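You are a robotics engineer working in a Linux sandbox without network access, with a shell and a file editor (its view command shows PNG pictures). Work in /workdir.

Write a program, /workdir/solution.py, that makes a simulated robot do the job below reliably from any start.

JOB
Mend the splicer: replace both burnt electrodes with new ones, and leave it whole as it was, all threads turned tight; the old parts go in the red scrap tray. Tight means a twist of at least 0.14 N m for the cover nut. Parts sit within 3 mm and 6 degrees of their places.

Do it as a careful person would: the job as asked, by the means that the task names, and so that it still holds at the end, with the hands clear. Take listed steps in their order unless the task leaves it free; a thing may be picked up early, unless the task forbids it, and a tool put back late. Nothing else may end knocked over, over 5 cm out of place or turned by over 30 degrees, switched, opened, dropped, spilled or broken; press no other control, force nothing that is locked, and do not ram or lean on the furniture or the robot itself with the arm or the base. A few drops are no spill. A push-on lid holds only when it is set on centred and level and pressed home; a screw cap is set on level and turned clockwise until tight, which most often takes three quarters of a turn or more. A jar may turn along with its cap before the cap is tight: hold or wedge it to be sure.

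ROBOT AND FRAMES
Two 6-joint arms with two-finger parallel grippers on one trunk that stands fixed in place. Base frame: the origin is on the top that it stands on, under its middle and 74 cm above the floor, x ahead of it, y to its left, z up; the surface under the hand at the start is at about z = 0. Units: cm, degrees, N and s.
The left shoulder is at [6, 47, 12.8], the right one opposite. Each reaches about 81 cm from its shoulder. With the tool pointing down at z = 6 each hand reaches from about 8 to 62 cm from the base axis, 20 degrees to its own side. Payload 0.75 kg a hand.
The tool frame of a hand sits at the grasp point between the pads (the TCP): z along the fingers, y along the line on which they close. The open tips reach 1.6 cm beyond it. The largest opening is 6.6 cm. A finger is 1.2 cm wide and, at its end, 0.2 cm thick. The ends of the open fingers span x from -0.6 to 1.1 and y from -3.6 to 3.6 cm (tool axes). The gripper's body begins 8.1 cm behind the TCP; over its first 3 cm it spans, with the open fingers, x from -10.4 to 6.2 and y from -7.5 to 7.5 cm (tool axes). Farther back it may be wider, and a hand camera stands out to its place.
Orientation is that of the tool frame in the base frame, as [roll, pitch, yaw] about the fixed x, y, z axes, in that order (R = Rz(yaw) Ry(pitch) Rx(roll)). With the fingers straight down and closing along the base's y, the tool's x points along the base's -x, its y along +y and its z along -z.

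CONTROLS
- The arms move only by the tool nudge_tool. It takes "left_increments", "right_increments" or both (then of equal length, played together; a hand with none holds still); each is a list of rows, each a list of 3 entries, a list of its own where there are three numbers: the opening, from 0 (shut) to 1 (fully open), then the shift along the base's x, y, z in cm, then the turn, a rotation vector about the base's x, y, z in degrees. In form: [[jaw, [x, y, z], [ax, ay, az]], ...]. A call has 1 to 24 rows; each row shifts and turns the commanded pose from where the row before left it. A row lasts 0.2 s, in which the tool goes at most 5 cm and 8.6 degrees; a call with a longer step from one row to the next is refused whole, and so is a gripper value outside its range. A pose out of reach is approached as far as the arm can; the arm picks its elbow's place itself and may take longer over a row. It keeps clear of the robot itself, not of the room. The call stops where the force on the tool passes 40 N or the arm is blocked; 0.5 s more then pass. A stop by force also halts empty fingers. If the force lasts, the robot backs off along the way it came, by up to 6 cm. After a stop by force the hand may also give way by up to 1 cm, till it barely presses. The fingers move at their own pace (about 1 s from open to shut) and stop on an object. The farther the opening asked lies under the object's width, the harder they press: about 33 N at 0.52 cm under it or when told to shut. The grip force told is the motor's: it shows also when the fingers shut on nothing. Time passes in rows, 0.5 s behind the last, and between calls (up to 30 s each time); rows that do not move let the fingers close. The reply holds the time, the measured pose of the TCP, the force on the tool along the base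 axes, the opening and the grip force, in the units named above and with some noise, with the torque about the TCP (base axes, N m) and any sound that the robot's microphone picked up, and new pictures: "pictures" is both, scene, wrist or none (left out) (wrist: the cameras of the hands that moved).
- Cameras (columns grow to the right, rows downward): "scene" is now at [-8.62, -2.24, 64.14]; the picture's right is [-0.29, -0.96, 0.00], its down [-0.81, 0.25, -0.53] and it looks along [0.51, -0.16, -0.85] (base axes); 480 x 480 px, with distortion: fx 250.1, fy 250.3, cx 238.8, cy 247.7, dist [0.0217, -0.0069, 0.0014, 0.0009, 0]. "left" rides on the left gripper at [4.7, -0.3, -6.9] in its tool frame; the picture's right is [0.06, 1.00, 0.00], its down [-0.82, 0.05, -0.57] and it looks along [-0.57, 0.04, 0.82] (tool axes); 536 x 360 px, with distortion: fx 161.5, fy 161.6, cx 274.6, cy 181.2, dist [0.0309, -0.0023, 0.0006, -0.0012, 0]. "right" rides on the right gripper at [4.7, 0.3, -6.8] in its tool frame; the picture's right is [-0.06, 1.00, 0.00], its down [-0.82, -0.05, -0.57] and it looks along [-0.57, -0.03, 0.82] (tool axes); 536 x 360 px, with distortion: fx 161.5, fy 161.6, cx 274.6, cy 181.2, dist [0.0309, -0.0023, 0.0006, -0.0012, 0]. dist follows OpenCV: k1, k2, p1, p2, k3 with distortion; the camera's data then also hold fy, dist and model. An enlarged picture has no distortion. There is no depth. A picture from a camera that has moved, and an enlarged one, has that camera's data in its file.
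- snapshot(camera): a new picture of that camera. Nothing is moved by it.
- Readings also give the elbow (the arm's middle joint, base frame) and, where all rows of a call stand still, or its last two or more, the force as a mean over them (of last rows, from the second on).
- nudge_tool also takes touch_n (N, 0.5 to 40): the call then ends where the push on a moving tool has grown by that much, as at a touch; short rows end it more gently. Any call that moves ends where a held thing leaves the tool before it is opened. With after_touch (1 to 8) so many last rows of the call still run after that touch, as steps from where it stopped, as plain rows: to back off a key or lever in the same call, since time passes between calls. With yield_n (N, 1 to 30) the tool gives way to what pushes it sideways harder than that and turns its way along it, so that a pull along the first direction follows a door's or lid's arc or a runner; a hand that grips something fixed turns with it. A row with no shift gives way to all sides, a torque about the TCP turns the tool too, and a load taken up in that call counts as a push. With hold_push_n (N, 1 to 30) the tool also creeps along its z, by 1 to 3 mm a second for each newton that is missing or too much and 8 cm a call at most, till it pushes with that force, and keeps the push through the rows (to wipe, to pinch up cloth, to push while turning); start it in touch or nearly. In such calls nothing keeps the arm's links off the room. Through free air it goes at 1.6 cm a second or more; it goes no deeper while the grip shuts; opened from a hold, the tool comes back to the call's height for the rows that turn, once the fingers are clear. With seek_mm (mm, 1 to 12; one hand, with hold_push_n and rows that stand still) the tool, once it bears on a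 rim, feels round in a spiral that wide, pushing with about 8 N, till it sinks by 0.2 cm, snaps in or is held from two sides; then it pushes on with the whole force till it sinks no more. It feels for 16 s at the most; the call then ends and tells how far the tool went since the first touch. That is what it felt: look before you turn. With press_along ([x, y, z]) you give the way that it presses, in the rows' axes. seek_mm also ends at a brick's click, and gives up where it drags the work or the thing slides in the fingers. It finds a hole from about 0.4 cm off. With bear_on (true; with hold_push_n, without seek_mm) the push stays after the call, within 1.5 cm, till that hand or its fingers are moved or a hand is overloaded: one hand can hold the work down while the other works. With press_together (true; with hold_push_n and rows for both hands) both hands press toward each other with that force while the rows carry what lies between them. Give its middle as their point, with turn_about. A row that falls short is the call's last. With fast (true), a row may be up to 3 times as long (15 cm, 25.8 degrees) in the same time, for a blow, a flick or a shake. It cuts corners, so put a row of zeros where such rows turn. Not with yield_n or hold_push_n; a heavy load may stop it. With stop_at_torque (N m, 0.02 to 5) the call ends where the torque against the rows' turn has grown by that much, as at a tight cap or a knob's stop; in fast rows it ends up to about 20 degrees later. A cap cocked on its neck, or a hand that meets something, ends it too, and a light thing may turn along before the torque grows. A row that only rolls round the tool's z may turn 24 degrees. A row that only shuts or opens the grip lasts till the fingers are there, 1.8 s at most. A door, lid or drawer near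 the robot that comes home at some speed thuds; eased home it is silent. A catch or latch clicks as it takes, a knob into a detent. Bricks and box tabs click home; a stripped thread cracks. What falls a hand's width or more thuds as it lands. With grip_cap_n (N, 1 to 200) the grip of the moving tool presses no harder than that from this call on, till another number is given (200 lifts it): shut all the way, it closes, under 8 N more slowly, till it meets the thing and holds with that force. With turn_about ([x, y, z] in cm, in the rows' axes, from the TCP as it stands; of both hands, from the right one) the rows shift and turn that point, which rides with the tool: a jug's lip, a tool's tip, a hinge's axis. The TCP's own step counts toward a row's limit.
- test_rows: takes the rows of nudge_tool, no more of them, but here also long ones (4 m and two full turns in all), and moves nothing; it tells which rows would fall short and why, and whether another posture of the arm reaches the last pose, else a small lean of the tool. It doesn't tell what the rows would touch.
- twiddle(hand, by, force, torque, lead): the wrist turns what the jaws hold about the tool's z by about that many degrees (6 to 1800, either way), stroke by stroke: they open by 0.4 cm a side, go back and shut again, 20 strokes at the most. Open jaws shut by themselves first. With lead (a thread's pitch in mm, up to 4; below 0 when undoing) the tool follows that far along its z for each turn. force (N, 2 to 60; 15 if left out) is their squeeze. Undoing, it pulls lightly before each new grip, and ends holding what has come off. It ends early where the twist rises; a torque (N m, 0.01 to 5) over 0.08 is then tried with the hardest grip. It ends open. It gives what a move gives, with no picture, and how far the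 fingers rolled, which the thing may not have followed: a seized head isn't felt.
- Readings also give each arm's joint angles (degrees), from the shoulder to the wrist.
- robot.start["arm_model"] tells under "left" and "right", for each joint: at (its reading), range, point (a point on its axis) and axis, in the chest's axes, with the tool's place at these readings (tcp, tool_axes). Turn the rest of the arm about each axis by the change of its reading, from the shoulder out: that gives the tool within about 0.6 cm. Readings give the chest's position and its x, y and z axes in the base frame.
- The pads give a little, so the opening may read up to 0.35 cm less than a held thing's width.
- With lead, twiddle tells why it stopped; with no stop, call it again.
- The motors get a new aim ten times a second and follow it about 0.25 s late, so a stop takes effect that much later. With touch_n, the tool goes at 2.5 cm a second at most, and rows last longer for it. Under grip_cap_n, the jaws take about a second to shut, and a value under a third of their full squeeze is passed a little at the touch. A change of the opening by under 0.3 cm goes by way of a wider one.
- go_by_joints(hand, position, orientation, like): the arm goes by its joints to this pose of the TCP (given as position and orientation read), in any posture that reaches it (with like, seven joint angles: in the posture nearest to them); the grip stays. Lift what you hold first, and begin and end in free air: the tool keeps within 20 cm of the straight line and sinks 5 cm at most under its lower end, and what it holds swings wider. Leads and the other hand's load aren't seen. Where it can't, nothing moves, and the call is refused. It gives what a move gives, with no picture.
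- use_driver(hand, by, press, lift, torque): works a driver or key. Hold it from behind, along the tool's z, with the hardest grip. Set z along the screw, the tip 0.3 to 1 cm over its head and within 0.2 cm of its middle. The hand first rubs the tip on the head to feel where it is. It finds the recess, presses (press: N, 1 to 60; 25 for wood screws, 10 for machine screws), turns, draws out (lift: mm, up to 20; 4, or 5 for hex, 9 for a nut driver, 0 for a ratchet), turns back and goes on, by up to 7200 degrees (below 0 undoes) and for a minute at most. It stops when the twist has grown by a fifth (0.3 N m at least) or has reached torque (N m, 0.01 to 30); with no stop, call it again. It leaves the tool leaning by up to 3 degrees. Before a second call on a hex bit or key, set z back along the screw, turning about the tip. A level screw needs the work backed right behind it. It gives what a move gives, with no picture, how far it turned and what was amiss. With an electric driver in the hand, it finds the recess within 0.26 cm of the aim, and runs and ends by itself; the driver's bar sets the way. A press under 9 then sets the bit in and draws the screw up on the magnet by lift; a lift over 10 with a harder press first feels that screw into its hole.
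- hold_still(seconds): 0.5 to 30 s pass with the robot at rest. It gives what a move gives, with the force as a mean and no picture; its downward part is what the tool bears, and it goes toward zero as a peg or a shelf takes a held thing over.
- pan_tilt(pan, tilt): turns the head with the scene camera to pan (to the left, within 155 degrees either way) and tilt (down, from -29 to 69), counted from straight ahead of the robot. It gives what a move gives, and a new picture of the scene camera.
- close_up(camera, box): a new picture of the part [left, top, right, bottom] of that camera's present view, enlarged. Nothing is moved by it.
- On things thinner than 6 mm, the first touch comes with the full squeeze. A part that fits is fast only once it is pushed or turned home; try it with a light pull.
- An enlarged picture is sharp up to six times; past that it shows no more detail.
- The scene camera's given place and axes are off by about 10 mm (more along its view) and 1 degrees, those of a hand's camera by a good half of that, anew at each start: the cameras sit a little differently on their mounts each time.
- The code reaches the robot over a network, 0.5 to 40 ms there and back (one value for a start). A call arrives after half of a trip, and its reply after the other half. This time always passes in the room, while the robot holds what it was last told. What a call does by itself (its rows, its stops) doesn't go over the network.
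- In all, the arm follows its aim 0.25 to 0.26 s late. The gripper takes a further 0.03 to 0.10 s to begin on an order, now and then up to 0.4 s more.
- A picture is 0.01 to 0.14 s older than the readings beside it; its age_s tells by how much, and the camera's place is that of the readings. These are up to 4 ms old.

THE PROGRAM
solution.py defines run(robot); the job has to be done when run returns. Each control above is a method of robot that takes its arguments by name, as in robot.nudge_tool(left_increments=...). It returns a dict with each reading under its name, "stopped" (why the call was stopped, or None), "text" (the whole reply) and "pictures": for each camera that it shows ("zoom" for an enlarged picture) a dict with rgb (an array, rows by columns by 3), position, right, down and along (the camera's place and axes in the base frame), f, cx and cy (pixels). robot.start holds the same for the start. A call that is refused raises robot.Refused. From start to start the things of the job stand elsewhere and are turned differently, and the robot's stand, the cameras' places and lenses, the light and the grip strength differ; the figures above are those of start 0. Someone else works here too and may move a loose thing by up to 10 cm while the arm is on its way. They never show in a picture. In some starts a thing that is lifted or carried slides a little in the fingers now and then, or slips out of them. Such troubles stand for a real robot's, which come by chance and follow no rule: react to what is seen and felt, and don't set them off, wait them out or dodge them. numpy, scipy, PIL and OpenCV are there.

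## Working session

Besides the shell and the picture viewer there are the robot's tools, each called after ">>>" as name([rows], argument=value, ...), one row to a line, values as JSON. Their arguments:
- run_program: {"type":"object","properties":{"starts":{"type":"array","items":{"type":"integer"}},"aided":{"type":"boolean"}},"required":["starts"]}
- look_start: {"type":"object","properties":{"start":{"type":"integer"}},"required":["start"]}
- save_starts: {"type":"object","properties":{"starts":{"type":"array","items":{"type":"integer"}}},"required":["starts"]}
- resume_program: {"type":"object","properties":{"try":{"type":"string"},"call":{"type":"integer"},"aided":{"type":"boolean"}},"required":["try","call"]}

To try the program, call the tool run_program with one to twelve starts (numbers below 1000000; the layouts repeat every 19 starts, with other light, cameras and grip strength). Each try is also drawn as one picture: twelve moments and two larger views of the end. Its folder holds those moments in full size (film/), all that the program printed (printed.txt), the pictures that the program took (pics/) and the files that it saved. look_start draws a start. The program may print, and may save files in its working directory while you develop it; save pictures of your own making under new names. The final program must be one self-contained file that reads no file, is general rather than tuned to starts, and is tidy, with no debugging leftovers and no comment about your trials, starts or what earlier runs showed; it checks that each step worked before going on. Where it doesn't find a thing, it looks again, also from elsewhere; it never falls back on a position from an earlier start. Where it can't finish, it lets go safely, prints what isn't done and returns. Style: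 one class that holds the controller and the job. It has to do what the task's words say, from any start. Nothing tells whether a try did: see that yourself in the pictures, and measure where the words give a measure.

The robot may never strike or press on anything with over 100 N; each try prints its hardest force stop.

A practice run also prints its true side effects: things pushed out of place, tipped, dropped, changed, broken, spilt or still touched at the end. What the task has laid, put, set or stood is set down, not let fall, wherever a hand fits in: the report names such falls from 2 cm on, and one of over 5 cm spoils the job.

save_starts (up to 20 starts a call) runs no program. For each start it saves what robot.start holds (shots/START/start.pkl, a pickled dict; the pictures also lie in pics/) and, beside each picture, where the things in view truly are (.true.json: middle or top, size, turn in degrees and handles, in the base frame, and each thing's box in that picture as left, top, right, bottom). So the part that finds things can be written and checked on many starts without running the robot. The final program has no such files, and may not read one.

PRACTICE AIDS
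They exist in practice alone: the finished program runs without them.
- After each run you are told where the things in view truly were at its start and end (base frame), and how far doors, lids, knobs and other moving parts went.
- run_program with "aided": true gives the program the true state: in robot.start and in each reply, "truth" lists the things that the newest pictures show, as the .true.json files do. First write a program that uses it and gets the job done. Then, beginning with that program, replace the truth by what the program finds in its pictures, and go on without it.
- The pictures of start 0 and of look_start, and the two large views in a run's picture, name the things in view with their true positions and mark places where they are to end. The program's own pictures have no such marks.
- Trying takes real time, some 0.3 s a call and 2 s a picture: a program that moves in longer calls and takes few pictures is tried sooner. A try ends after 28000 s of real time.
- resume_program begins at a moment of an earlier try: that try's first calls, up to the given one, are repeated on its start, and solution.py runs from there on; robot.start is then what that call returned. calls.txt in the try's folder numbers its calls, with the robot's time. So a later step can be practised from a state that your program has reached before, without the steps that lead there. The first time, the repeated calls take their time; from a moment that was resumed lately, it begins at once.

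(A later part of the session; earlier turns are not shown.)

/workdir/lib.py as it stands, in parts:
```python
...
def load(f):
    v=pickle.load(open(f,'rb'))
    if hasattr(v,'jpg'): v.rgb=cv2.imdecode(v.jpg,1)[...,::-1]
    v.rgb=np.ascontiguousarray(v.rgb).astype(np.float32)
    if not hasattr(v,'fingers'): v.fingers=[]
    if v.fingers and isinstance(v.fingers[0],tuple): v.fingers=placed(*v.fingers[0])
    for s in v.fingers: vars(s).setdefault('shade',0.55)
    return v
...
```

```bash
cd /workdir && sed -n 441,862p src/d_job.py
```

```text
            for arm in sorted(self.arms, key=lambda arm: polar(arm, point)[0]):
                goal = self.vantage(arm, point, side)
                if goal is not None and self.route(arm, goal) is not None:
                    self.open(arm, FULL_OPENING)
                    self.travel(arm, goal)
                    if self.find(arm, item, point, 18):
                        return
                    break
        raise Setback(f'the {item.name} is nowhere to be seen')

    def survey(self, things):
        """Charts the table with the head's camera, and notes where it shows these things."""
        self.make_way()
        self.head = make_view(self.listen(self.robot.pan_tilt(pan=0, tilt=69))['pictures']['scene'])
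        self.head.T[:3, 3] -= self.head_error
        view = self.look(None, np.zeros(3), 1.0)
        mat, places = chart(view, mat_mask(view), np.array([10.0, 0.0, 0.0]), 70, 1.0)
        top = hull_of(mat > 0.5)
        self.table = NS(places=places, top=top, middle=places[top].mean(0),
                        room=cv2.distanceTransform(np.uint8(mat > 0.3), cv2.DIST_L2, 5))
        self.leaflet.T = silhouette_fit(view, self.leaflet.model, paper_mask(view, places[top]),
                                        places[::8, ::8][top[::8, ::8]])
        for item in things:
            self.find(None, item, *((self.table.middle, 75) if item.T is None else (where(item)[:3, 3], 14)))

    def observe(self, arm, item, spread):
        """Updates the pose of a thing before the hand, and of what it sits on. If it is not where it was, the hand's
        camera searches round that place. Returns the picture."""
        view = self.look(arm)
        root = self.splicer if self.seated(item) else item
        for other in (self.tray, self.holder, self.splicer):
            if spread is ROUGH and other is not root and other.T is not None and apart(other.T, where(item)) < 10:
                self.track(view, other, ROUGH, item)
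        loose = None if spread is ROUGH or item is self.hood else item
        if not self.track(view, root, FALLEN if self.fallen(root) else spread, loose) \
                and not (spread is ROUGH and self.find(arm, root, where(root)[:3, 3], 13)):
            raise Setback(f'the {root.name} is not where it was')
        if root is self.splicer:
            self.level(arm, view)
        if root is not item and not self.track(view, item, (0.25, 0.2, 1.5, 3.0)):
            raise Setback(f'the {item.name} is not seen in the splicer')
        return view

    def level(self, arm, view):
        """Corrects the hand's lean by the splicer's tilt as this view showed it, since the splicer stands level."""
        change = np.cross(self.splicer.T[:3, 2], [0, 0, 1])
        correction = pose(arm.T[:3, 3], turn(change)) @ pose(-arm.T[:3, 3])
        arm.lean = arm.lean + about(2, -polar(arm, arm.T[:3, 3])[1]) @ change
        arm.T, view.T, self.splicer.T = correction @ arm.T, correction @ view.T, correction @ self.splicer.T
        view.fingers = placed(fingers(arm.width), arm.T)

    def calibrate_eye(self, arm):
        """Finds where a hand's camera truly sits, by the fingers in its picture."""
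        for width in (4.4, 3.0, 5.4):
            self.open(arm, width)
            view = self.look(arm, apply(arm.T, TIPS), 2.6)
            view.T = arm.eye
            rough = max((fit(view, fingers(width), pose(depth * view.T[:3, 2]), [], (0.45, 0.45, 0.4, 0.4), TIPS, GREY)
                         for depth in (-1.5, 0, 1.5)), key=merit)
            result = fit(view, fingers(width), pose(apply(rough.T, TIPS) - TIPS), [], (0.2, 0.2, 0.4, 0.4), TIPS, GREY)
            if result.quality > 0.75:
                arm.eye = inv(result.T) @ arm.eye
                return
        raise Setback(f'the {arm.name} camera does not show its fingers')

    def calibrate_lean(self, arm):
        """Finds how a hand truly leans, by a look at the splicer, if it can get near that."""
        top = apply(self.splicer.T, self.hood.cue.patch)
        goal = self.vantage(arm, top - [0, 0, 1.5])
        if goal is None:
            return
        self.open(arm, FULL_OPENING)
        self.travel(arm, goal)
        if not self.find(arm, self.splicer, top, 14, LOST):
            raise Setback(f'the {arm.name} camera does not show the splicer')
        for spread in ((0.5, 0.5, 3.0, 2.0), (0.3, 0.3, 1.5, 1.0)):
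            view = self.look(arm, apply(self.splicer.T, (0, 0, 2)), 1.5)
            self.track(view, self.splicer, spread)
            self.level(arm, view)

    # ------------------------------------------------------------ picking and putting

    def pick(self, way, item):
        """Takes a part up; False if it has moved so far that another way may be better."""
        arm, grasp, before = way.arm, way.grasp, where(item)
        self.open(arm, grasp.opening)
        self.travel(arm, backed(before @ grasp.T, HOVER))
        self.observe(arm, item, ROUGH)
        if apart(before, where(item)) > 2.5 or np.degrees(np.linalg.norm(gap(before, where(item))[3:])) > 14:
            return False
        self.line(arm, backed(steadied(item, where(item)) @ grasp.T, NEAR))
        self.observe(arm, item, FINE)
        lying, seated = steadied(item, where(item)), self.seated(item)
        self.settle(arm, backed(lying @ grasp.T, NEAR - 0.3), within=0.12, height=0.3)
        short = self.lower(arm, lying @ grasp.T, 0.5)
        if short > 0.45:
            raise Setback(f'the fingers met something on their way to the {item.name}')
        if seated and item in self.nuts:
            self.unscrew(arm, item)
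            item.T = pose(apply(inv(arm.T), where(item)[:3, 3]), inv(grasp.T)[:3, :3])
        else:
            self.settle(arm, backed(lying @ grasp.T, short if short > 0.2 else 0), within=0.1)
            self.shut(arm, item, grasp)
            item.T = inv(arm.T) @ lying @ grasp.T @ inv(grasp.held)
        rise, item.on = item.entry + 0.3 if item.on is self.splicer else 0.0, arm
        self.snapped &= item is not self.hood
        if rise:
            self.line(arm, at(z=rise) @ arm.T, 0.3)
        self.line(arm, backed(arm.T, HOVER - rise), 0.8)
        self.check_grip(arm, item)
        return True

    def check_grip(self, arm, item):
        if arm.width < EMPTY:
            raise Setback(f'the {item.name} slid out of the fingers')

    def check_hold(self, arm, view, item):
        """Updates how a part lies in the fingers, where it may have slid or swung round; False if it has swung."""
        self.check_grip(arm, item)
        before = where(item)
        found = [self.match(view, item, before, (0.2, 0.25, 2.0 if item.turns else 0.7, 2.0))]
        if found[0].quality < 0.88:
            for swing, slide in product((0, -20, 20, -45, 45, -70, 70, -90, 90), (0, -0.5, 0.5)):
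                change = moved(np.eye(4), TIPS - [0, 0, 0.3], np.array([0, 0, slide, 0, np.radians(swing), 0]))
                found.append(self.match(view, item, arm.T @ change @ item.T, (0.3, 0.3, 8.0, 6.0) if swing else (
                    0.3, 0.3, 2.0 if item.turns else 0.7, 6.0)))
                found[-1].doubt += 55 if swing else 8
        best = max(found, key=evidence)
        if best.quality < CONFIRMED:
            raise Setback(f'the {item.name} is not seen in the fingers')
        item.T = inv(arm.T) @ best.T
        return angle(before[2, :3], best.T[2, :3]) < 6

    def put(self, way, item):
        """Sets a part down and lets go of it; False if it is not yet as it should be."""
        arm, carrier = way.arm, way.carrier

        def above(height):
            return at(z=height) @ where(carrier) @ way.place @ inv(item.T)

        if not (self.seat if carrier is self.splicer else self.set_down)(way, item, above):
            return False
        self.open(arm, min(max(way.grasp.opening, arm.width + 1.0), FULL_OPENING))
        self.line(arm, backed(arm.T, NEAR), 0.5)
        if carrier is self.splicer and item is not self.hood:
            self.observe(arm, item, FINE)
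        self.line(arm, backed(arm.T, HOVER - NEAR))
        if carrier is not self.splicer:
            if not upright(way.place):
                self.find(arm, item, where(item)[:3, 3], 5)
            self.observe(arm, item, ROUGH)
            return item.on is carrier
        off = gap(item.seat, item.T)
        return self.snapped if item is self.hood else np.hypot(*off[:2]) < 0.26 and abs(off[2]) < 0.22 and (
            not item.turns or np.degrees(np.linalg.norm(off[3:])) < 4.5)

    def set_down(self, way, item, above):
        """Lowers a part till it bears on the mat or the tray's floor; False if the way has to be planned anew."""
        arm, carrier = way.arm, way.carrier
        self.travel(arm, backed(above(0), HOVER))
        before = where(carrier)
        view = self.observe(arm, carrier, ROUGH) if carrier else self.look(arm)
        if not self.check_hold(arm, view, item) or apart(before, where(carrier)) > 2.5:
            return False
        if carrier:
            carrier.T = levelled(carrier.T)
            self.line(arm, above(3.0))
        self.line(arm, above(1.2))
        short = self.lower(arm, above(-1.2))
        self.check_grip(arm, item)
        if not 0.1 < short < 2.2:
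            raise Setback(f'the {item.name} did not come to rest at the right height')
        item.on, item.T = carrier, inv(where(carrier)) @ steadied(item, where(item))
        return True

    def seat(self, way, item, above):
        """Fits a part into its seat; False if the way has to be planned anew."""
        arm = way.arm
        self.travel(arm, above(4.5))
        before = self.splicer.T
        if item in self.nuts:
            self.roll(arm, self.sweep(arm, item)[0])
            way.place = at(*item.seat[:3, 3], heading(inv(self.splicer.T) @ where(item)))
        view = self.look(arm) if item is self.hood else self.observe(arm, self.splicer, ROUGH)
        if not self.check_hold(arm, view, item) or apart(before, self.splicer.T) > 2.5:
            return False
        self.line(arm, above(item.entry + 0.6))
        view = self.look(arm)
        if not self.check_hold(arm, view, item):
            self.line(arm, backed(arm.T, 3.0))
            return False
        if item is not self.hood and not self.track(view, self.splicer, FINE):
            raise Setback('the splicer is not where it was')
        (self.screw_on if item in self.nuts else self.slide_in)(arm, item, above)
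        item.on, item.T = self.splicer, item.seat
        return True

    def touch_down(self, arm, item, above, rest):
        """Lowers a part onto its seat; how far above the height of its rest it meets something."""
        self.settle(arm, above(item.entry + 0.3), item.T[:3, 3], 0.06, 0.2)
        short = self.lower(arm, above(rest - 0.7), 0.32) - 0.7
        self.check_grip(arm, item)
        return short

    def slide_in(self, arm, item, above):
        """Lowers a part into its guides, and feels about if it comes to bear on their rim."""
        short = self.touch_down(arm, item, above, 0.0)
        for x, y in WIGGLE[1:]:
            if short < 0.17 or item is self.hood and short < 0.5:
                break
            self.line(arm, pose(self.splicer.T[:3, :3] @ [0.12 * x, 0.12 * y, 0]) @ above(short - 0.25), 0.1, 0)
            if gap(above(short), arm.T)[2] < -0.1:
                self.lower(arm, above(-0.7), 0.32)
            short = gap(above(0), arm.T)[2]
        if item is self.hood and short < 0.6:
            self.press_home(arm)
        elif -0.5 < short < 0.17:
            self.relax(arm)
        else:
            raise Setback(f'the {item.name} does not go into its seat')

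    def press_home(self, arm):
        """Presses the hood down, and feels about until it snaps in. The push stays on while the fingers let go."""
        rest = arm.T
        for x, y in WIGGLE:
            self.line(arm, pose(self.splicer.T[:3, :3] @ [0.2 * x, 0.2 * y, -0.9]) @ rest, 0.3, 0)
            if self.snapped:
                return

    def sight_deck(self, way):
        """Measures the splicer from where the hand will set the hood on it, since the hood will hide it then."""
        self.open(way.arm, FULL_OPENING)
        for spread, height in ((ROUGH, HOVER), (FINE, 0.0)):
            self.travel(way.arm, backed(self.splicer.T @ way.place @ way.grasp.T, height + NEAR))
            self.observe(way.arm, self.splicer, spread)

    # ------------------------------------------------------------ the nuts

    def sweep(self, arm, nut):
        """The angles between which the hand can roll freely where it is."""
        angles = np.arange(-150, 151, 15)
        q = np.c_[np.tile(arm.q[:5], (len(angles), 1)), np.radians(angles)]
        free = clearance(arm, q, nut.grasps[0].opening, NO_LOAD, self.obstacles(self.splicer)) > 0
        now = np.degrees(arm.q[5])
        return (max([-150, *(angles[~free & (angles < now)] + 15)]), min([150, *(angles[~free & (angles > now)] - 15)]))

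    def regrip(self, arm, nut, roll):
        """Lets go of a nut, rolls the hand to this angle and grips the nut again, right on its axis."""
        grasp = nut.grasps[0]
        self.relax(arm)
        self.open(arm, grasp.opening)
        self.roll(arm, roll)
        self.observe(arm, self.splicer, FINE)
        axis = apply(self.splicer.T, nut.T[:3, 3])
        self.settle(arm, at(*axis, heading(arm.T) + 180) @ grasp.T, (0, 0, TIPS[2]))
        self.shut(arm, nut, grasp)

    def comes_off(self, arm):
        """Pulls lightly at what the hand holds; how far that lifts it, or 0 if it is fast."""
        self.relax(arm)
        height, reach = arm.T[2, 3], polar(arm, arm.T[:3, 3])[0]
        self.follow(arm, [arm.q - [0, 0.45 / reach, 0, 0, 0, 0]], 0)
        return arm.T[2, 3] - height if arm.T[2, 3] > height + 0.15 else 0.0

    def unscrew(self, arm, nut):
        """Turns a nut until a light pull lifts it."""
        (low, high), (x, y, down) = self.sweep(arm, nut), nut.seat[:3, 3]
        nut.T = at(x, y, np.clip(nut.T[2, 3], down, down + THREAD_LENGTH))
        for _ in range(3600 // max(high - low, 60)):
            self.regrip(arm, nut, high)
            self.roll(arm, low)
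            nut.T = at(x, y, min(nut.T[2, 3] + THREAD_PITCH * (high - low) / 360, down + THREAD_LENGTH))
            if nut.T[2, 3] > down + 0.7 * THREAD_LENGTH and (lifted := self.comes_off(arm)):
                nut.T = at(z=lifted) @ nut.T
                return
        raise Setback(f'the {nut.name} does not come off')

    def screw_on(self, arm, nut, above):
        """Sets a nut on its stud and tightens it. Where on the camera's line of sight the nut is held shows only as
        it touches the stud."""
        for _ in range(3):
            short = self.touch_down(arm, nut, above, THREAD_LENGTH)
            if abs(short) < 0.2:
                return self.tighten(arm, nut)
            sight = apply(nut.T, nut.cue.patch) - arm.eye[:3, 3]
            nut.T = pose(sight * short / sight[2]) @ nut.T
            self.line(arm, at(z=0.6) @ arm.T, 0.3)
        raise Setback(f'the {nut.name} does not meet its stud')

    def tighten(self, arm, nut):
        """Turns a nut down until it is tight. The fingers let go of it only once its thread is felt to hold."""
        (low, high), (x, y, down), turned, idle = self.sweep(arm, nut), nut.seat[:3, 3], 0.0, []
        self.follow(arm, [arm.q + np.radians([0, 0.15, 0, 0, 0, 0])], 0)
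        while turned < 3000:
            if np.degrees(arm.q[5]) > high - 5:
                if nut.on is arm and self.comes_off(arm):
                    raise Setback(f'the {nut.name} does not catch its thread')
                nut.on, nut.T = self.splicer, at(x, y, down + max(THREAD_LENGTH - THREAD_PITCH * turned / 360, 0))
                self.regrip(arm, nut, low)
            start = np.degrees(arm.q[5])
            free = self.roll(arm, min(start + 150, high), 6.5, stop_at_torque=0.1)
            turned += np.degrees(arm.q[5]) - start
            friction = np.clip(np.median(idle or [0.05]), 0.02, 0.08)
            if free and arm.twist < friction + 0.06:
                idle.append(arm.twist)
            elif self.snug(arm, friction):
                self.relax(arm)
                if turned > 0.8 * 360 * THREAD_LENGTH / THREAD_PITCH:
                    return
                break
        nut.on, nut.T = self.splicer, at(x, y, down + max(THREAD_LENGTH - THREAD_PITCH * turned / 360, 0))
        raise Setback(f'the {nut.name} jams or does not get tight')

    def snug(self, arm, friction):
        """Turns on in small steps; True once the twist, less the wrist's own friction, shows that the nut is tight,
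        or stays so high that the fingers must be sliding round it."""
        twists = []
        while len(twists) < 12 and arm.aim[5] < LIMITS[1, 5]:
            self.roll(arm, np.degrees(arm.aim[5]) + 2.5)
            twists.append(arm.twist - friction)
            if twists[-1] > 0.2 or sum(twist > 0.17 for twist in twists) > 2:
                return True
        return sum(twist > 0.12 for twist in twists) > 7

    # ------------------------------------------------------------ the job

    def recover(self, item):
        """Draws the hands back after a setback and finds everything on the table anew."""
        for arm in self.arms:
            if item.on is arm and arm.width < EMPTY:
                over_deck = apart(where(item), self.splicer.T) < 7
                item.on, item.T = None, levelled(where(item), DECK_HEIGHT + 1 if over_deck else 0.0)
            if np.linalg.norm(arm.T[:3, 3] - arm.home[:3, 3]) > 2:
                if item.on is not arm and arm.jaw == 0:
                    self.open(arm, min(arm.width + 1.2, FULL_OPENING))
                if reachable(solve(arm, backed(arm.T, HOVER))):
                    self.line(arm, backed(arm.T, HOVER), 0.8)
        self.survey([other for other in self.known() if other.on in (None, self.holder)
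                     and other not in (item, self.leaflet)])
        if item.on not in self.arms:
            self.search(item)

    def move(self, item, carrier):
        """Takes a part into the splicer, into the tray or (carrier None) onto the mat. After a setback a part that
        is still held is first put on the mat, for a new grip."""
        trouble, effort = None, 0
        while effort < TRIES:
            try:
                effort += 1
                if trouble:
                    effort += 3
                    self.recover(item)
                    effort -= 3
                way = self.plan(item, None if trouble and item.on in self.arms else carrier)
                trouble = None
                if item is self.hood and way.carrier is self.splicer and item.on not in (way.arm, self.splicer):
                    self.sight_deck(way)
                if (item.on is way.arm or self.pick(way, item)) and self.put(way, item) and way.carrier is carrier:
                    return
            except Setback as setback:
                trouble = setback
        raise trouble or Setback(f'the {item.name} does not stay in its place')

    def prepare(self):
        """Clears the head's view, and calibrates the cameras and the hands."""
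        for arm in self.arms:
            home = solve(arm, arm.home)
            self.follow(arm, joint_path([arm.q, np.r_[arm.q[0], home[1:5], arm.q[5]], home])[1:])
            self.calibrate_eye(arm)
        self.survey([])
        self.search(self.splicer)
        seen = self.splicer.T
        for arm in sorted(self.arms, key=lambda arm: -polar(arm, seen[:3, 3])[0]):
            self.calibrate_lean(arm)
        error = (seen - self.splicer.T)[:3, 3] * [1, 1, 0]
        self.head_error = error if np.linalg.norm(error) < 4 else np.zeros(3)
        self.survey([self.holder])
        for item in (self.tray, *self.new):
            self.search(item)

    def orient(self):
        """Finds out which way round the splicer stands, now that its inside shows."""
        arm = min(self.arms, key=lambda arm: polar(arm, self.splicer.T[:3, 3])[0])
        self.open(arm, FULL_OPENING)
        goal = self.vantage(arm, apply(self.splicer.T, (0, 0, 3)))
        self.travel(arm, goal)
        view = self.look(arm, self.splicer.T[:3, 3], 1.5)
        fits = [self.match(view, self.splicer, self.splicer.T @ at(yaw=yaw), ROUGH) for yaw in (0, 180)]
        if merit(fits[1]) > merit(fits[0]):
            self.hood.seat = at(yaw=180)
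        self.splicer.T = max(fits, key=merit).T

    def steps(self):
        stages = [('take off', [self.hood], None), ('take off', [self.bridge, *self.nuts, *self.covers], None),
                  ('scrap', self.burnt, self.tray), ('fit', self.new, self.splicer),
                  ('put back', [*self.covers, *self.nuts, self.bridge, self.hood], self.splicer)]
        steps = [(f'{verb} the {item.name}', partial(self.move, item, carrier))
                 for verb, items, carrier in stages for item in items]
        return [('find the things', self.prepare), steps[0], ('look into the splicer', self.orient), *steps[1:]]

    def leave(self):
        """Sets down what a hand still holds and takes the hands home."""
        for arm in self.arms:
            with suppress(Setback, self.robot.Refused):
                if self.load_of(arm):
                    self.move(self.load_of(arm), None)
        with suppress(Setback, self.robot.Refused):
            self.make_way()

    def run(self):
        steps = self.steps()
        try:
            while steps:
                steps[0][1]()
                steps.pop(0)
        except (Setback, self.robot.Refused) as trouble:
            print(f'Stopped: {trouble}. Not done: {", ".join(name for name, _ in steps)}.')
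        self.leave()


def run(robot):
    SplicerRepair(robot).run()
```

```bash
cd /workdir && cat src/z_dev.py show.py lib.py lg.sh
```

```text
# ================================================================ DEV ONLY
import pickle as _pk, time as _tm, traceback as _tb, os as _os
np.set_printoptions(precision=2, suppress=True, linewidth=220)
_LOG = None
_S = NS(calls=0, views=0, t=0.0, t0=_tm.time(), depth=0, job=None, truth=None, reply=None)
def _six(T): return np.r_[T[:3, 3], Rot.from_matrix(T[:3, :3]).as_rotvec(degrees=True)]
def log(*a):
    global _LOG
    if _LOG is None: _LOG = open('log.txt', 'w')
    print('%4d %4.0f %4.0f %s' % (_S.calls, _S.t, _tm.time() - _S.t0, ' ' * _S.depth), *a, file=_LOG, flush=True)
class _Robot:
    def __init__(s, r): s.r = r; s.start = r.start; s.Refused = r.Refused
    def __getattr__(s, n):
        def call(**k):
            try: reply = getattr(s.r, n)(**k)
            except s.r.Refused as e: _S.calls += 1; log('REFUSED', n, e); raise
            _S.calls += 1; _S.t = reply.get('t', _S.t)
            if 'left_position' in reply: _S.reply = reply
            if reply.get('stopped'): log('STOP', reply['stopped'][:150])
            for key in reply:
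                if 'heard' in key and reply[key]: log('SOUND', key, reply[key])
            if n == 'test_rows' and 'short' in reply['text']: log('test_rows', reply['text'][:150])
            if reply.get('truth'): _S.truth = reply['truth']
            return reply
        return call
def _short(x):
    if isinstance(x, NS):
        if hasattr(x, 'name'): return x.name
        if hasattr(x, 'grasp'): return 'way(%s cost %.1f grasp %s to %s %s)' % (x.arm.name, x.cost, _six(x.grasp.T @ pose(TIPS, DOWN)).round(1), _short(x.carrier), _six(x.place).round())
        if hasattr(x, 'held'): return 'g%.1f' % x.width
        if hasattr(x, 'rgb'): return 'v%d' % getattr(x, 'n', -1)
        if hasattr(x, 'quality'): return 'q %.2f d %.1f %s' % (x.quality, x.doubt, _six(x.T))
    if isinstance(x, np.ndarray): return str(_six(x @ pose(TIPS, DOWN)) if x.shape == (4, 4) else x if x.size < 8 else x.shape)
    if isinstance(x, (float, np.floating)): return '%.2f' % x
    if isinstance(x, list): return '[%d]' % len(x)
    if callable(x): return ''
    return str(x)
def _wrap(name, enter):
    f = getattr(SplicerRepair, name)
    def g(self, *a, **k):
        text = name + ' ' + ' '.join(_short(x) for x in a); c = _S.calls
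        if enter: log('>', text); _S.depth += 1
        try: r = f(self, *a, **k)
        except Setback as e:
            _S.setbacks = getattr(_S, 'setbacks', 0) + (not getattr(e, 'told', 0))
            if _S.setbacks > MAXSET: log('SETBACK in', text, ':', e); raise SystemError('too many setbacks')
            if not getattr(e, 'told', 0): log('SETBACK in', text, ':', e); print('SB', _S.calls, str(e)[:70]); e.told = 1
            raise
        finally: _S.depth -= enter
        extra = ''
        if name in ('track', 'find') and a[1].T is not None: extra = 'on %s %s' % (_short(a[1].on), _six(a[1].T))
        if name in ('settle', 'lower'): extra = 'calls %d err %s' % (_S.calls - c, apply(a[1], TIPS) - apply(a[0].T, TIPS))
        if name in ('shut', 'roll'): extra = 'w %.2f tw %.2f q5 %.1f lag %.2f z %.2f' % (a[0].width, a[0].twist, np.degrees(a[0].q[5]), np.degrees(a[0].aim - a[0].q)[5], a[0].T[2, 3])
        if name in ('level', 'calibrate_lean'): extra = 'lean %s' % np.degrees(a[0].lean)
        if name == 'check_hold': extra = 'held %s' % _six(inv(a[2].T) @ pose(TIPS, DOWN))
        if name == 'calibrate_eye': extra = str(a[0].eye[:3, 3])
        if name == 'follow':
            if len(a[1]) == 1 and a[0].jaw == 0 and VERBOSE: log('   follow1 z %.2f' % a[0].T[2, 3])
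            return r
        if not enter or r is not None or extra: log('<' if enter else '-', name if enter else text, '=', _short(r), extra)
        return r
    setattr(SplicerRepair, name, g)
VERBOSE = False; MAXSET = 8
for _n in 'move pick put seat slide_in screw_on press_home set_down find search survey recover unscrew tighten calibrate_lean orient sight_deck'.split(): _wrap(_n, 1)
for _n in 'plan travel settle lower shut check_hold comes_off roll track level calibrate_eye follow'.split(): _wrap(_n, 0)
_send = SplicerRepair.send
def _send2(self, arm, aims, **k):
    before = arm.aim.copy(), arm.q.copy()
    try: return _send(self, arm, aims, **k)
    finally:
        with open('sends.pkl', 'ab') as f: _pk.dump((_S.calls, arm.name, before[0], before[1], np.array(aims), arm.q.copy(), arm.jaw, arm.width, _S.reply[arm.name + '_ft_force'], _S.reply[arm.name + '_torque'], _S.reply[arm.name + '_joint angles']), f)
SplicerRepair.send = _send2
_look, _match = SplicerRepair.look, SplicerRepair.match
def _look2(self, arm, *a, **k):
    _S.truth = None; v = _look(self, arm, *a, **k); _S.views += 1; v.n = _S.views
    d = dict(vars(v)); d['jpg'] = cv2.imencode('.jpg', d.pop('rgb').astype(np.uint8)[..., ::-1], [1, 95])[1]
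    d['truth'] = _S.truth; d['state'] = {t.name: (t.on and t.on.name, t.T, where(t)) for t in self.known()}
    d['arm'] = arm and (arm.name, arm.T, arm.width)
    _os.makedirs('v', exist_ok=True); _pk.dump(NS(**d), open('v/%03d.pkl' % v.n, 'wb')); return v
def _match2(self, view, item, prior, spread, loose=None):
    r = _match(self, view, item, prior, spread, loose)
    if spread[3] not in (12, 6): log('  match', _short(view), item.name, spread, _short(r), 'shift', gap(prior, r.T)[:3])
    if r.quality > .45 or spread[3] not in (12, 6):
      with open('v/fits.pkl', 'ab') as f: _pk.dump((view.n, item.name, prior, spread, loose and loose.name, r.T, r.quality), f)
    return r
SplicerRepair.look, SplicerRepair.match = _look2, _match2
def run(robot):
    r = _Robot(robot)
    if RESUME:
        job = SplicerRepair.__new__(SplicerRepair); state, first = _pk.load(open(RESUME, 'rb'))
        _S.reply = state['reply']; _S.calls = int(RESUME[:-4].split('_')[-1])
        fresh = SplicerRepair.__new__(SplicerRepair); fresh.synchronise = lambda arm: None
        fresh.__init__(NS(start=_pk.load(open('/workdir/shots/0/start.pkl', 'rb'))))
        for old, new in zip(state['things'], fresh.things): vars(old).update({k: v for k, v in vars(new).items() if k not in ('T', 'on', 'seat')})
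        vars(job).update({k: v for k, v in vars(fresh).items() if k != 'synchronise'})
        vars(job).update(state); job.robot = r; job.absorb(robot.start if 'left_position' in robot.start else state['reply'])
    else: job = SplicerRepair(r); first = 0
    steps = job.steps()[:LAST]
    def step(k, name, f):
        def g():
            log('=====', k, name)
            if k: _pk.dump(({**{a: b for a, b in vars(job).items() if a not in ('robot', 'steps')}, 'reply': {a: b for a, b in _S.reply.items() if a != 'pictures'}}, k), open('state%02d_%d.pkl' % (k, _S.calls), 'wb'))
            f()
        return name, g
    job.steps = lambda: [step(k, *s) for k, s in enumerate(steps)][first:]
    try: job.run()
    except Exception: log(_tb.format_exc()); print(_tb.format_exc()[-600:])
    log('END', {t.name: (t.on and t.on.name, _six(where(t)).round(1).tolist()) for t in job.known()})
import sys
from lib import *
def offline_job():
    class R: start=pickle.load(open('/workdir/shots/0/start.pkl','rb')); Refused=Exception
    job=SplicerRepair.__new__(SplicerRepair); job.synchronise=lambda arm: None; job.__init__(R); return job
def restore(job,v):
    names={t.name:t for t in job.things}
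    for t in job.things:
        if t.name in v.state:
            on,T,W=v.state[t.name]
            if on in ('left','right'):
                arm=[a for a in job.arms if a.name==on][0]; arm.T=W@inv(T); t.on=arm
            else: t.on=on and names[on]
            t.T=T
        elif t.on is None: t.T=None
    return names
def fits(run):
    out=[]
    with open(f'{run}/v/fits.pkl','rb') as f:
        try:
            while 1: out.append(pickle.load(f))
        except EOFError: pass
    return out
def fresh(stem='m'):
    k=len(glob.glob('/workdir/pics/*'))
    return f'/workdir/pics/{stem}{k}.png'
if __name__=='__main__':
    job=offline_job(); ims=[]; cols=2; w=None
    for spec in sys.argv[1:]:
        if spec.startswith('c='): cols=int(spec[2:]); continue
        if spec.startswith('w='): w=int(spec[2:]); continue
        if spec.startswith('0') and '_' in spec: run='/workdir/runs/'+spec; F=fits(run); continue
        raw=spec.endswith('r'); n=int(spec.rstrip('r'))
        v=load(f'{run}/v/{n:03d}.pkl'); names=restore(job,v); im=v.rgb.astype(np.uint8)
        mine=[f for f in F if f[0]==n]; best={}
        for f in mine:
            if f[1] not in best or f[6]>=best[f[1]][6]: best[f[1]]=f
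        for _,name,prior,spread,loose,T,q in ([] if raw else best.values()):
            r=job.match(v,names[name],prior,spread,loose and names[loose]); im=draw(v,r,1,im)
            print(n,name,spread,'was %.2f now %.2f'%(q,r.quality),six(r.T),len(r.good) if hasattr(r,'good') else 0)
            if r.quality>.5 and names[name].T is not None: names[name].T=inv(where(names[name].on))@r.T
        cv2.putText(im,str(n),(5,20),0,.6,(255,255,0),2); ims.append(im)
    out=fresh(); sheet(ims,min(cols,len(ims)),out,w); print(out)
import glob,pickle,time,json
for _f in sorted(glob.glob('/workdir/src/[a-d]_*.py')): exec(compile(open(_f).read(),_f,'exec'))
np.set_printoptions(precision=2,suppress=True,linewidth=200)
def six(T): return np.r_[T[:3,3],Rot.from_matrix(T[:3,:3]).as_rotvec(degrees=True)]
def load(f):
    v=pickle.load(open(f,'rb'))
    if hasattr(v,'jpg'): v.rgb=cv2.imdecode(v.jpg,1)[...,::-1]
    v.rgb=np.ascontiguousarray(v.rgb).astype(np.float32)
    if not hasattr(v,'fingers'): v.fingers=[]
    if v.fingers and isinstance(v.fingers[0],tuple): v.fingers=placed(*v.fingers[0])
    for s in v.fingers: vars(s).setdefault('shade',0.55)
    return v
def draw(v,res,k=1,im=None):
    if im is None: im=cv2.resize(v.rgb.astype(np.uint8),None,fx=k,fy=k,interpolation=cv2.INTER_CUBIC)
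    if getattr(res,'edges',None) is not None:
        uv=pixels(v,apply(res.T@inv(res.turned),res.edges.P))
        for p,g in zip(uv,res.good): cv2.circle(im,tuple(int(a*8) for a in (p+.5)*k-.5),7,(0,255,255) if g else (255,0,0),-1,16,3)
    return im
def wire(v,model,T,k=1,im=None,col=(255,0,255)):
    if im is None: im=cv2.resize(v.rgb.astype(np.uint8),None,fx=k,fy=k,interpolation=cv2.INTER_CUBIC)
    for s in model:
        uv=np.clip((pixels(v,apply(T,s.points))+.5)*k-.5,-5000,5000)
        for i,j,_,_ in s.edges: cv2.line(im,tuple(int(a*8) for a in uv[i]),tuple(int(a*8) for a in uv[j]),col,1,16,3)
    return im
def sheet(ims,cols,out,w=None):
    if w: ims=[cv2.resize(i,(w,int(w*i.shape[0]/i.shape[1])),interpolation=cv2.INTER_AREA) for i in ims]
    H=max(i.shape[0] for i in ims);W=max(i.shape[1] for i in ims)
    ims=[np.pad(i,((0,H-i.shape[0]),(0,W-i.shape[1]),(0,0))) for i in ims]
    while len(ims)%cols: ims.append(ims[0]*0)
    cv2.imwrite(out,np.vstack([np.hstack(ims[i:i+cols]) for i in range(0,len(ims),cols)])[...,::-1])
def truth(layout):
    T={}
    for f in glob.glob(f'/workdir/shots/{layout}/pics/*.true.json')+glob.glob(f'/workdir/runs/02[56]_start{layout+19}/*.pkl'):
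        if f.endswith('pkl'): j=pickle.load(open(f,'rb')).truth or []
        else: j=json.load(open(f)); j=j if isinstance(j,list) else j.get('things',j)
        for t in j:
            if 'centre' in t: T[(t['name'],tuple(t['centre']))]=t
    out={}
    for (n,_),t in T.items(): out.setdefault(n,[]).append(t)
    return out
#!/bin/bash
# lg.sh RUN [FROM [TO]] : compact log
awk -v a=${2:-0} -v b=${3:-99999} '$1+0>=a && $1+0<=b' /workdir/runs/$1/log.txt | grep -v -e "- track" -e "- level" -e " END" | sed -E 's/^ *([0-9]+) +([0-9]+) +[0-9]+ +/\1 /; s/ +/ /g; s/\[ /\[/g; s/ \]/\]/g; s/ = None//; s/way\([^)]*\) //; s/\([0-9., ]+\) q/q/; s/electrode/el/g' | cut -c1-${W:-150}
```

```bash
cd /workdir && ls runs | tail -60 | tr '\n' ' '; echo; grep -l "left the tool\|slid out" runs/*/log.txt | while read f; do r=$(basename $(dirname $f)); for c in $(grep "left the tool\|slid out" $f | grep SETBACK | awk '{print $1}'); do echo "== $r $c"; ./lg.sh $r $((c-3)) $c | tail -4; done; done 2>/dev/null | head -120
```

```text
025_start24 025_start25 025_start26 025_start27 025_start28 025_start29 025_start30 026_start31 026_start32 026_start33 026_start34 026_start35 026_start36 026_start37 027_start12 028_start2 029_start19 029_start21 029_start23 029_start31 030_start19 030_start25 031_start19 032_start19 033_start19 033_start25 033_start38 034_start25 035_start25 036_start19 037_start19 038_start39 038_start40 038_start41 038_start42 038_start43 038_start44 038_start45 038_start46 038_start47 038_start48 038_start49 038_start50 039_start48 040_start48 041_start51 041_start52 041_start53 042_start40 042_start42 042_start46 042_start47 042_start49 042_start50 042_start51 042_start53 042_start54 042_start55 042_start56 042_start57 
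== 038_start40 1017
1015 > seat wind hood 
1016 STOP stopped in row 16 (right hand): the held thing left the tool; the commanded pose is now the measured one
1017 SETBACK in follow right (35, 6) : the right arm was stopped: stopped in row 16 (right hand): the held thing left the tool; the commanded pose is 
1017 > recover wind hood
== 038_start40 1107
1105 - shut right wind hood 0.20 w 1.32 tw -0.02 q5 -8.9 lag -0.02 z 16.08
1106 SOUND heard pop
1107 SETBACK in pick wind hood : the wind hood slid out of the fingers
1107 > recover wind hood
== 038_start42 98
96 - shut left mirror bridge 0.20 w 1.27 tw -0.02 q5 1.0 lag 0.06 z 13.54
98 SETBACK in pick mirror bridge : the mirror bridge slid out of the fingers
98 > recover mirror bridge
== 038_start43 418
417 STOP stopped in row 15 (right hand): the held thing left the tool; the commanded pose is now the measured one
417 SOUND heard thud
418 SETBACK in follow right (34, 6) : the right arm was stopped: stopped in row 15 (right hand): the held thing left the tool; the commanded pose is n
418 > recover second burnt el
== 038_start47 378
376 - shut right first burnt el 0.20 w 1.50 tw -0.02 q5 -45.7 lag 0.03 z 13.09
377 STOP stopped in row 5 (right hand): the held thing left the tool; the commanded pose is now the measured one
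378 SETBACK in follow right (4, 6) 0.45 : the right arm was stopped: stopped in row 5 (right hand): the held thing left the tool; the commanded pose i
378 > recover first burnt el
== 042_start47 1000
998 - roll right -60.78 = True w 1.17 tw 0.03 q5 -61.1 lag 0.35 z 14.49
999 STOP stopped in row 1 (right hand): the held thing left the tool; the commanded pose is now the measured one
1000 SETBACK in roll right -58.28 : the right arm was stopped: stopped in row 1 (right hand): the held thing left the tool; the commanded pose is now 
1000 > recover first cover nut
== 042_start47 1053
1051 - shut right first cover nut g2.1 w 2.07 tw -0.04 q5 150.1 lag 0.03 z 14.34
1052 STOP stopped in row 14 (right hand): the held thing left the tool; the commanded pose is now the measured one
1053 SETBACK in roll right -150 : the right arm was stopped: stopped in row 14 (right hand): the held thing left the tool; the commanded pose is now t
1053 > recover first cover nut
== 042_start47 1107
1105 - roll right -150 = True w 0.66 tw -0.02 q5 -149.1 lag -0.87 z 14.81
1106 STOP stopped in row 1 (right hand): the held thing left the tool; the commanded pose is now the measured one
1107 SETBACK in unscrew right first cover nut : the right arm was stopped: stopped in row 1 (right hand): the held thing left the tool; the commanded 
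1107 > recover first cover nut
== 042_start50 195
194 STOP stopped in row 22 (right hand): the held thing left the tool; the commanded pose is now the measured one
194 SOUND heard thud
195 SETBACK in follow right (27, 6) : the right arm was stopped: stopped in row 22 (right hand): the held thing left the tool; the commanded pose is n
195 > recover first cover nut
```

```bash
cd /workdir && for x in "038_start40 1008 1030" "038_start43 410 440" "038_start47 370 400" "042_start50 186 215"; do set -- $x; echo "=== $1"; W=170 ./lg.sh $1 $2 $3 | grep -v "match " | head -32; done; cat runs/042_start50/printed.txt | tail -20
```

```text
=== 038_start40
1009 - lower right [39.33 -39.98 4.6 0. 0. -0.19] 0.50 = -0.11 calls 5 err [0.05 0.11 0.11]
1012 - settle right [39.33 -39.98 4.6 0. 0. -0.19] calls 3 err [-0.06 -0.07 -0.04]
1014 - shut right wind hood 0.20 w 1.32 tw -0.03 q5 14.3 lag -0.25 z 6.27
1015 < pick = True 
1015 > put wind hood
1015 > seat wind hood 
1016 STOP stopped in row 16 (right hand): the held thing left the tool; the commanded pose is now the measured one
1017 SETBACK in follow right (35, 6) : the right arm was stopped: stopped in row 16 (right hand): the held thing left the tool; the commanded pose is now the measured one
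1017 > recover wind hood
1019 > survey [3]
1022 > find None splicer [28.62 -3.28 0.] 75
1024 < find = True rel [16.17 -3.73 9.44 0.13 0.48 -89.42]
1024 > find None scrap tray [28.62 -3.28 0.] 75
1026 < find = True rel [20.15 -27.34 -0.86 -0.51 0.56 -90.15]
1026 > find None el holder [28.62 -3.28 0.] 75
1028 < find = True rel [5.82 -23.39 -0.58 -0.21 0.02 -56.73]
1028 > search wind hood
1028 > find None wind hood [28.62 -3.28 0.] 75
=== 038_start43
411 - lower right [16.09 0.86 10.87 0. 0. 147.59] 0.50 = -0.19 calls 4 err [0.01 -0.05 0.2]
412 - settle right [16.09 0.86 10.87 0. 0. 147.59] calls 1 err [0.03 -0. -0.]
414 - shut right second burnt el 0.20 w 1.51 tw -0.02 q5 -69.0 lag 0.00 z 12.55
416 < pick = True 
416 > put second burnt el
417 STOP stopped in row 15 (right hand): the held thing left the tool; the commanded pose is now the measured one
417 SOUND heard thud
418 SETBACK in follow right (34, 6) : the right arm was stopped: stopped in row 15 (right hand): the held thing left the tool; the commanded pose is now the measured one
418 > recover second burnt el
420 > survey [11]
424 > find None splicer [29.03 -1.96 0.] 75
426 < find = True rel [17.15 3.48 10.68 0.95 -0.27 -34.09]
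426 > find None scrap tray [29.03 -1.96 0.] 75
428 < find = True rel [19.98 -18.81 0.11 0.37 -0.42 2.51]
428 > find None el holder [29.03 -1.96 0.] 75
430 < find = True rel [5.95 -23.44 -0.74 -0.26 0.25 -90.32]
430 > find None first new el [29.03 -1.96 0.] 75
432 < find = True rel [-1.71 -34.85 0.03 -0.05 -0.21 -35.39]
432 > find None second new el [29.03 -1.96 0.] 75
434 < find = True rel [8.75 -34.01 0.06 0.01 -0.22 -34.82]
434 > find None wind hood [29.03 -1.96 0.] 75
436 < find = True rel [2.96 20.41 0.32 0.85 0.49 -93.92]
436 > find None mirror bridge [29.03 -1.96 0.] 75
438 < find = True rel [27.27 20.49 0.52 0.66 -0.02 -3.82]
438 > find None first cover nut [29.03 -1.96 0.] 75
440 < find = True rel [33.78 26.73 0.05 0.04 -0.05 0.]
440 > find None second cover nut [29.03 -1.96 0.] 75
=== 038_start47
372 - lower right [19.52 -2.73 11.37 0. 0. 117.83] 0.50 = -0.06 calls 4 err [0.07 0.16 0.05]
374 - settle right [19.52 -2.73 11.37 0. 0. 117.83] calls 2 err [0.01 0.03 -0.09]
376 - shut right first burnt el 0.20 w 1.50 tw -0.02 q5 -45.7 lag 0.03 z 13.09
377 STOP stopped in row 5 (right hand): the held thing left the tool; the commanded pose is now the measured one
378 SETBACK in follow right (4, 6) 0.45 : the right arm was stopped: stopped in row 5 (right hand): the held thing left the tool; the commanded pose is now the measured o
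378 > recover first burnt el
380 > survey [11]
384 > find None splicer [28.28 -2.23 0.] 75
386 < find = True rel [17.78 -4.1 9.37 0.19 0.76 -57.43]
386 > find None scrap tray [28.28 -2.23 0.] 75
388 < find = True rel [19.69 -21.92 -0.92 0.38 1.01 -12.21]
388 > find None el holder [28.28 -2.23 0.] 75
400 < find = True rel [6.38 -23.22 -0.43 -0.18 0.46 -89.01]
400 > find None first new el [28.28 -2.23 0.] 75
=== 042_start50
186 - settle right [37.72 -11.98 13.03 -0. -0. -102.9] (0, 0, np.float64(1.6)) calls 4 err [-0.07 -0.01 0.02]
188 - shut right first cover nut g2.1 w 2.02 tw 0.02 q5 149.4 lag 0.03 z 14.66
189 - roll right -150 = True w 2.02 tw 0.02 q5 -149.7 lag -0.25 z 14.69
191 - comes_off right = 0.32 
193 < pick = True 
193 > put first cover nut
193 > set_down first cover nut 
194 STOP stopped in row 22 (right hand): the held thing left the tool; the commanded pose is now the measured one
194 SOUND heard thud
195 SETBACK in follow right (27, 6) : the right arm was stopped: stopped in row 22 (right hand): the held thing left the tool; the commanded pose is now the measured one
195 > recover first cover nut
197 > survey [7]
201 > find None splicer [40.68 -13.44 10.11] 14
203 < find = True on None [40.29 -13.33 9.48 0.01 0.73 102.74]
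203 > find None scrap tray [34.87 22.09 -0.93] 14
205 < find = True on None [34.88 22.09 -0.96 -0.99 0.18 -89.63]
205 > find None el holder [47.25 18.2 -0.09] 14
207 < find = True on None [47.27 18.21 -0.11 -0.95 0.49 -89.3]
207 > find None first new el [47.35 9.1 -0.05] 14
209 < find = True on None [47.35 9.11 -0.06 0.1 0.01 -131.98]
209 > find None second new el [39.16 9.73 -0.05] 14
211 < find = True on None [39.15 9.72 -0.04 -0.13 0.06 176.65]
211 > find None wind hood [39.04 -36.93 -0.07] 14
213 < find = True on None [38.62 -37.21 -0.58 -0.59 0.71 0.11]
213 > find None mirror bridge [38.99 -51.92 -0.01] 14
215 < find = True on None [38.37 -51.92 -0.04 0.23 0.67 90.95]
215 > search first cover nut
215 > find None first cover nut [26.56 -5.29 0.] 75
SB 294 the fingers did not get hold of the first cover nut
SB 328 the first cover nut is not where it was
SB 373 the fingers did not get hold of the first cover nut
SB 402 there is no way to take the first cover nut to its place
SB 471 the fingers did not get hold of the first cover nut
SB 528 the fingers did not get hold of the first cover nut
", line 1705, in g
    f()
    ~^^
  File "solution.py", line 1645, in g
    try: r = f(self, *a, **k)
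             ~^^^^^^^^^^^^^^^
  File "solution.py", line 1536, in move
    if (item.on is way.arm or self.pick(way, item)) and self.put(way, item) and way.carrier is carrier:
                              ~~~~~~~~~^^^^^^^^^^^
  File "solution.py", line 1648, in g
    if _S.setbacks > MAXSET: log('SETBACK in', text, ':', e); raise SystemError('too many setbacks')
                                                              ^^^^^^^^^^^^^^^^^^^^^^^^^^^^^^^^^^^^^^
SystemError: too many setbacks
```

```bash
cd /workdir && python3 - <<'E'
from lib import *
v=load('runs/042_start50/v/062.pkl')
for t in v.truth: print(t)
print(v.rgb.shape, v.f)
v=load('runs/042_start50/v/058.pkl'); print(v.rgb.shape,v.f, v.arm and v.arm[0])
E
ls runs/042_start50 | head -30; sed -n 190,200p runs/042_start50/calls.txt | cut -c1-250
```

```text
{'name': 'splicer body', 'centre': [41.0, -13.4, 6.3], 'size': [14.8, 15.0, 12.6], 'yaw': 102.0, 'tilt': 0, 'foot_top_z': [0.0, 12.6]}
{'name': 'new electrode', 'centre': [40.5, 10.7, 0.6], 'size': [1.2, 3.2, 1.2], 'yaw': -1.0, 'tilt': 0, 'foot_top_z': [0.0, 1.2]}
{'name': 'electrode cover', 'centre': [43.5, -12.8, 10.9], 'size': [5.3, 2.2, 1.7], 'yaw': 102.0, 'tilt': 0, 'foot_top_z': [10.0, 11.7]}
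{'name': 'new electrode', 'centre': [48.2, 9.7, 0.6], 'size': [1.2, 3.2, 1.2], 'yaw': 50.0, 'tilt': 0, 'foot_top_z': [0.0, 1.2]}
{'name': 'electrode cover', 'centre': [38.2, -14.0, 10.9], 'size': [5.3, 2.2, 1.7], 'yaw': 102.0, 'tilt': 0, 'foot_top_z': [10.0, 11.7]}
{'name': 'mirror bridge', 'centre': [38.9, -52.9, 0.5], 'size': [3.1, 7.2, 1.0], 'yaw': 91.0, 'tilt': 0, 'foot_top_z': [0.0, 1.0]}
{'name': 'cover nut', 'centre': [43.1, -11.1, 12.6], 'size': [2.2, 2.2, 1.8], 'yaw': 102.0, 'tilt': 0, 'foot_top_z': [11.7, 13.5]}
{'name': 'cover nut', 'centre': [55.3, -20.2, 1.1], 'size': [2.2, 2.2, 1.8], 'yaw': -173.0, 'tilt': 90, 'foot_top_z': [-0.4, 2.6]}
{'name': 'wind hood', 'centre': [39.1, -37.1, 2.9], 'size': [10.4, 9.6, 5.7], 'yaw': 180.0, 'tilt': 0, 'foot_top_z': [0.0, 5.7]}
{'name': 'burnt electrode', 'centre': [42.7, -13.0, 10.6], 'size': [1.2, 3.2, 1.2], 'yaw': 102.0, 'tilt': 0, 'foot_top_z': [10.0, 11.2]}
{'name': 'burnt electrode', 'centre': [39.1, -13.8, 10.6], 'size': [1.2, 3.2, 1.2], 'yaw': -78.0, 'tilt': 0, 'foot_top_z': [10.0, 11.2]}
{'name': 'red scrap tray', 'top': [35.5, 22.0, 0.4], 'size': [11.4, 8.4], 'yaw': 90.0}
{'name': 'leaflet', 'centre': [17.4, -14.3, 13.3], 'size': [42.0, 19.3, 26.5], 'yaw': 86.0, 'tilt': 0, 'foot_top_z': [0.0, 26.5]}
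{'name': 'red scrap tray', 'centre': [35.5, 22.0, 1.3], 'size': [12.0, 9.0, 2.5], 'yaw': 90.0, 'tilt': 0, 'foot_top_z': [0.0, 2.5]}
(357, 536, 3) 403.8
(480, 480, 3) 870.8 None
calls.txt
film
film.png
log.txt
pics
printed.txt
sends.pkl
solution.py
state01_40.pkl
state02_69.pkl
state03_72.pkl
state04_102.pkl
v
190 246.5 s nudge_tool
191 247.4 s nudge_tool
192 248.7 s nudge_tool
193 250.6 s nudge_tool
194 255.4 s nudge_tool
195 256.1 s go_by_joints
196 257.0 s nudge_tool
197 259.3 s nudge_tool
198 264.6 s nudge_tool
199 266.9 s nudge_tool
200 267.9 s pan_tilt
```

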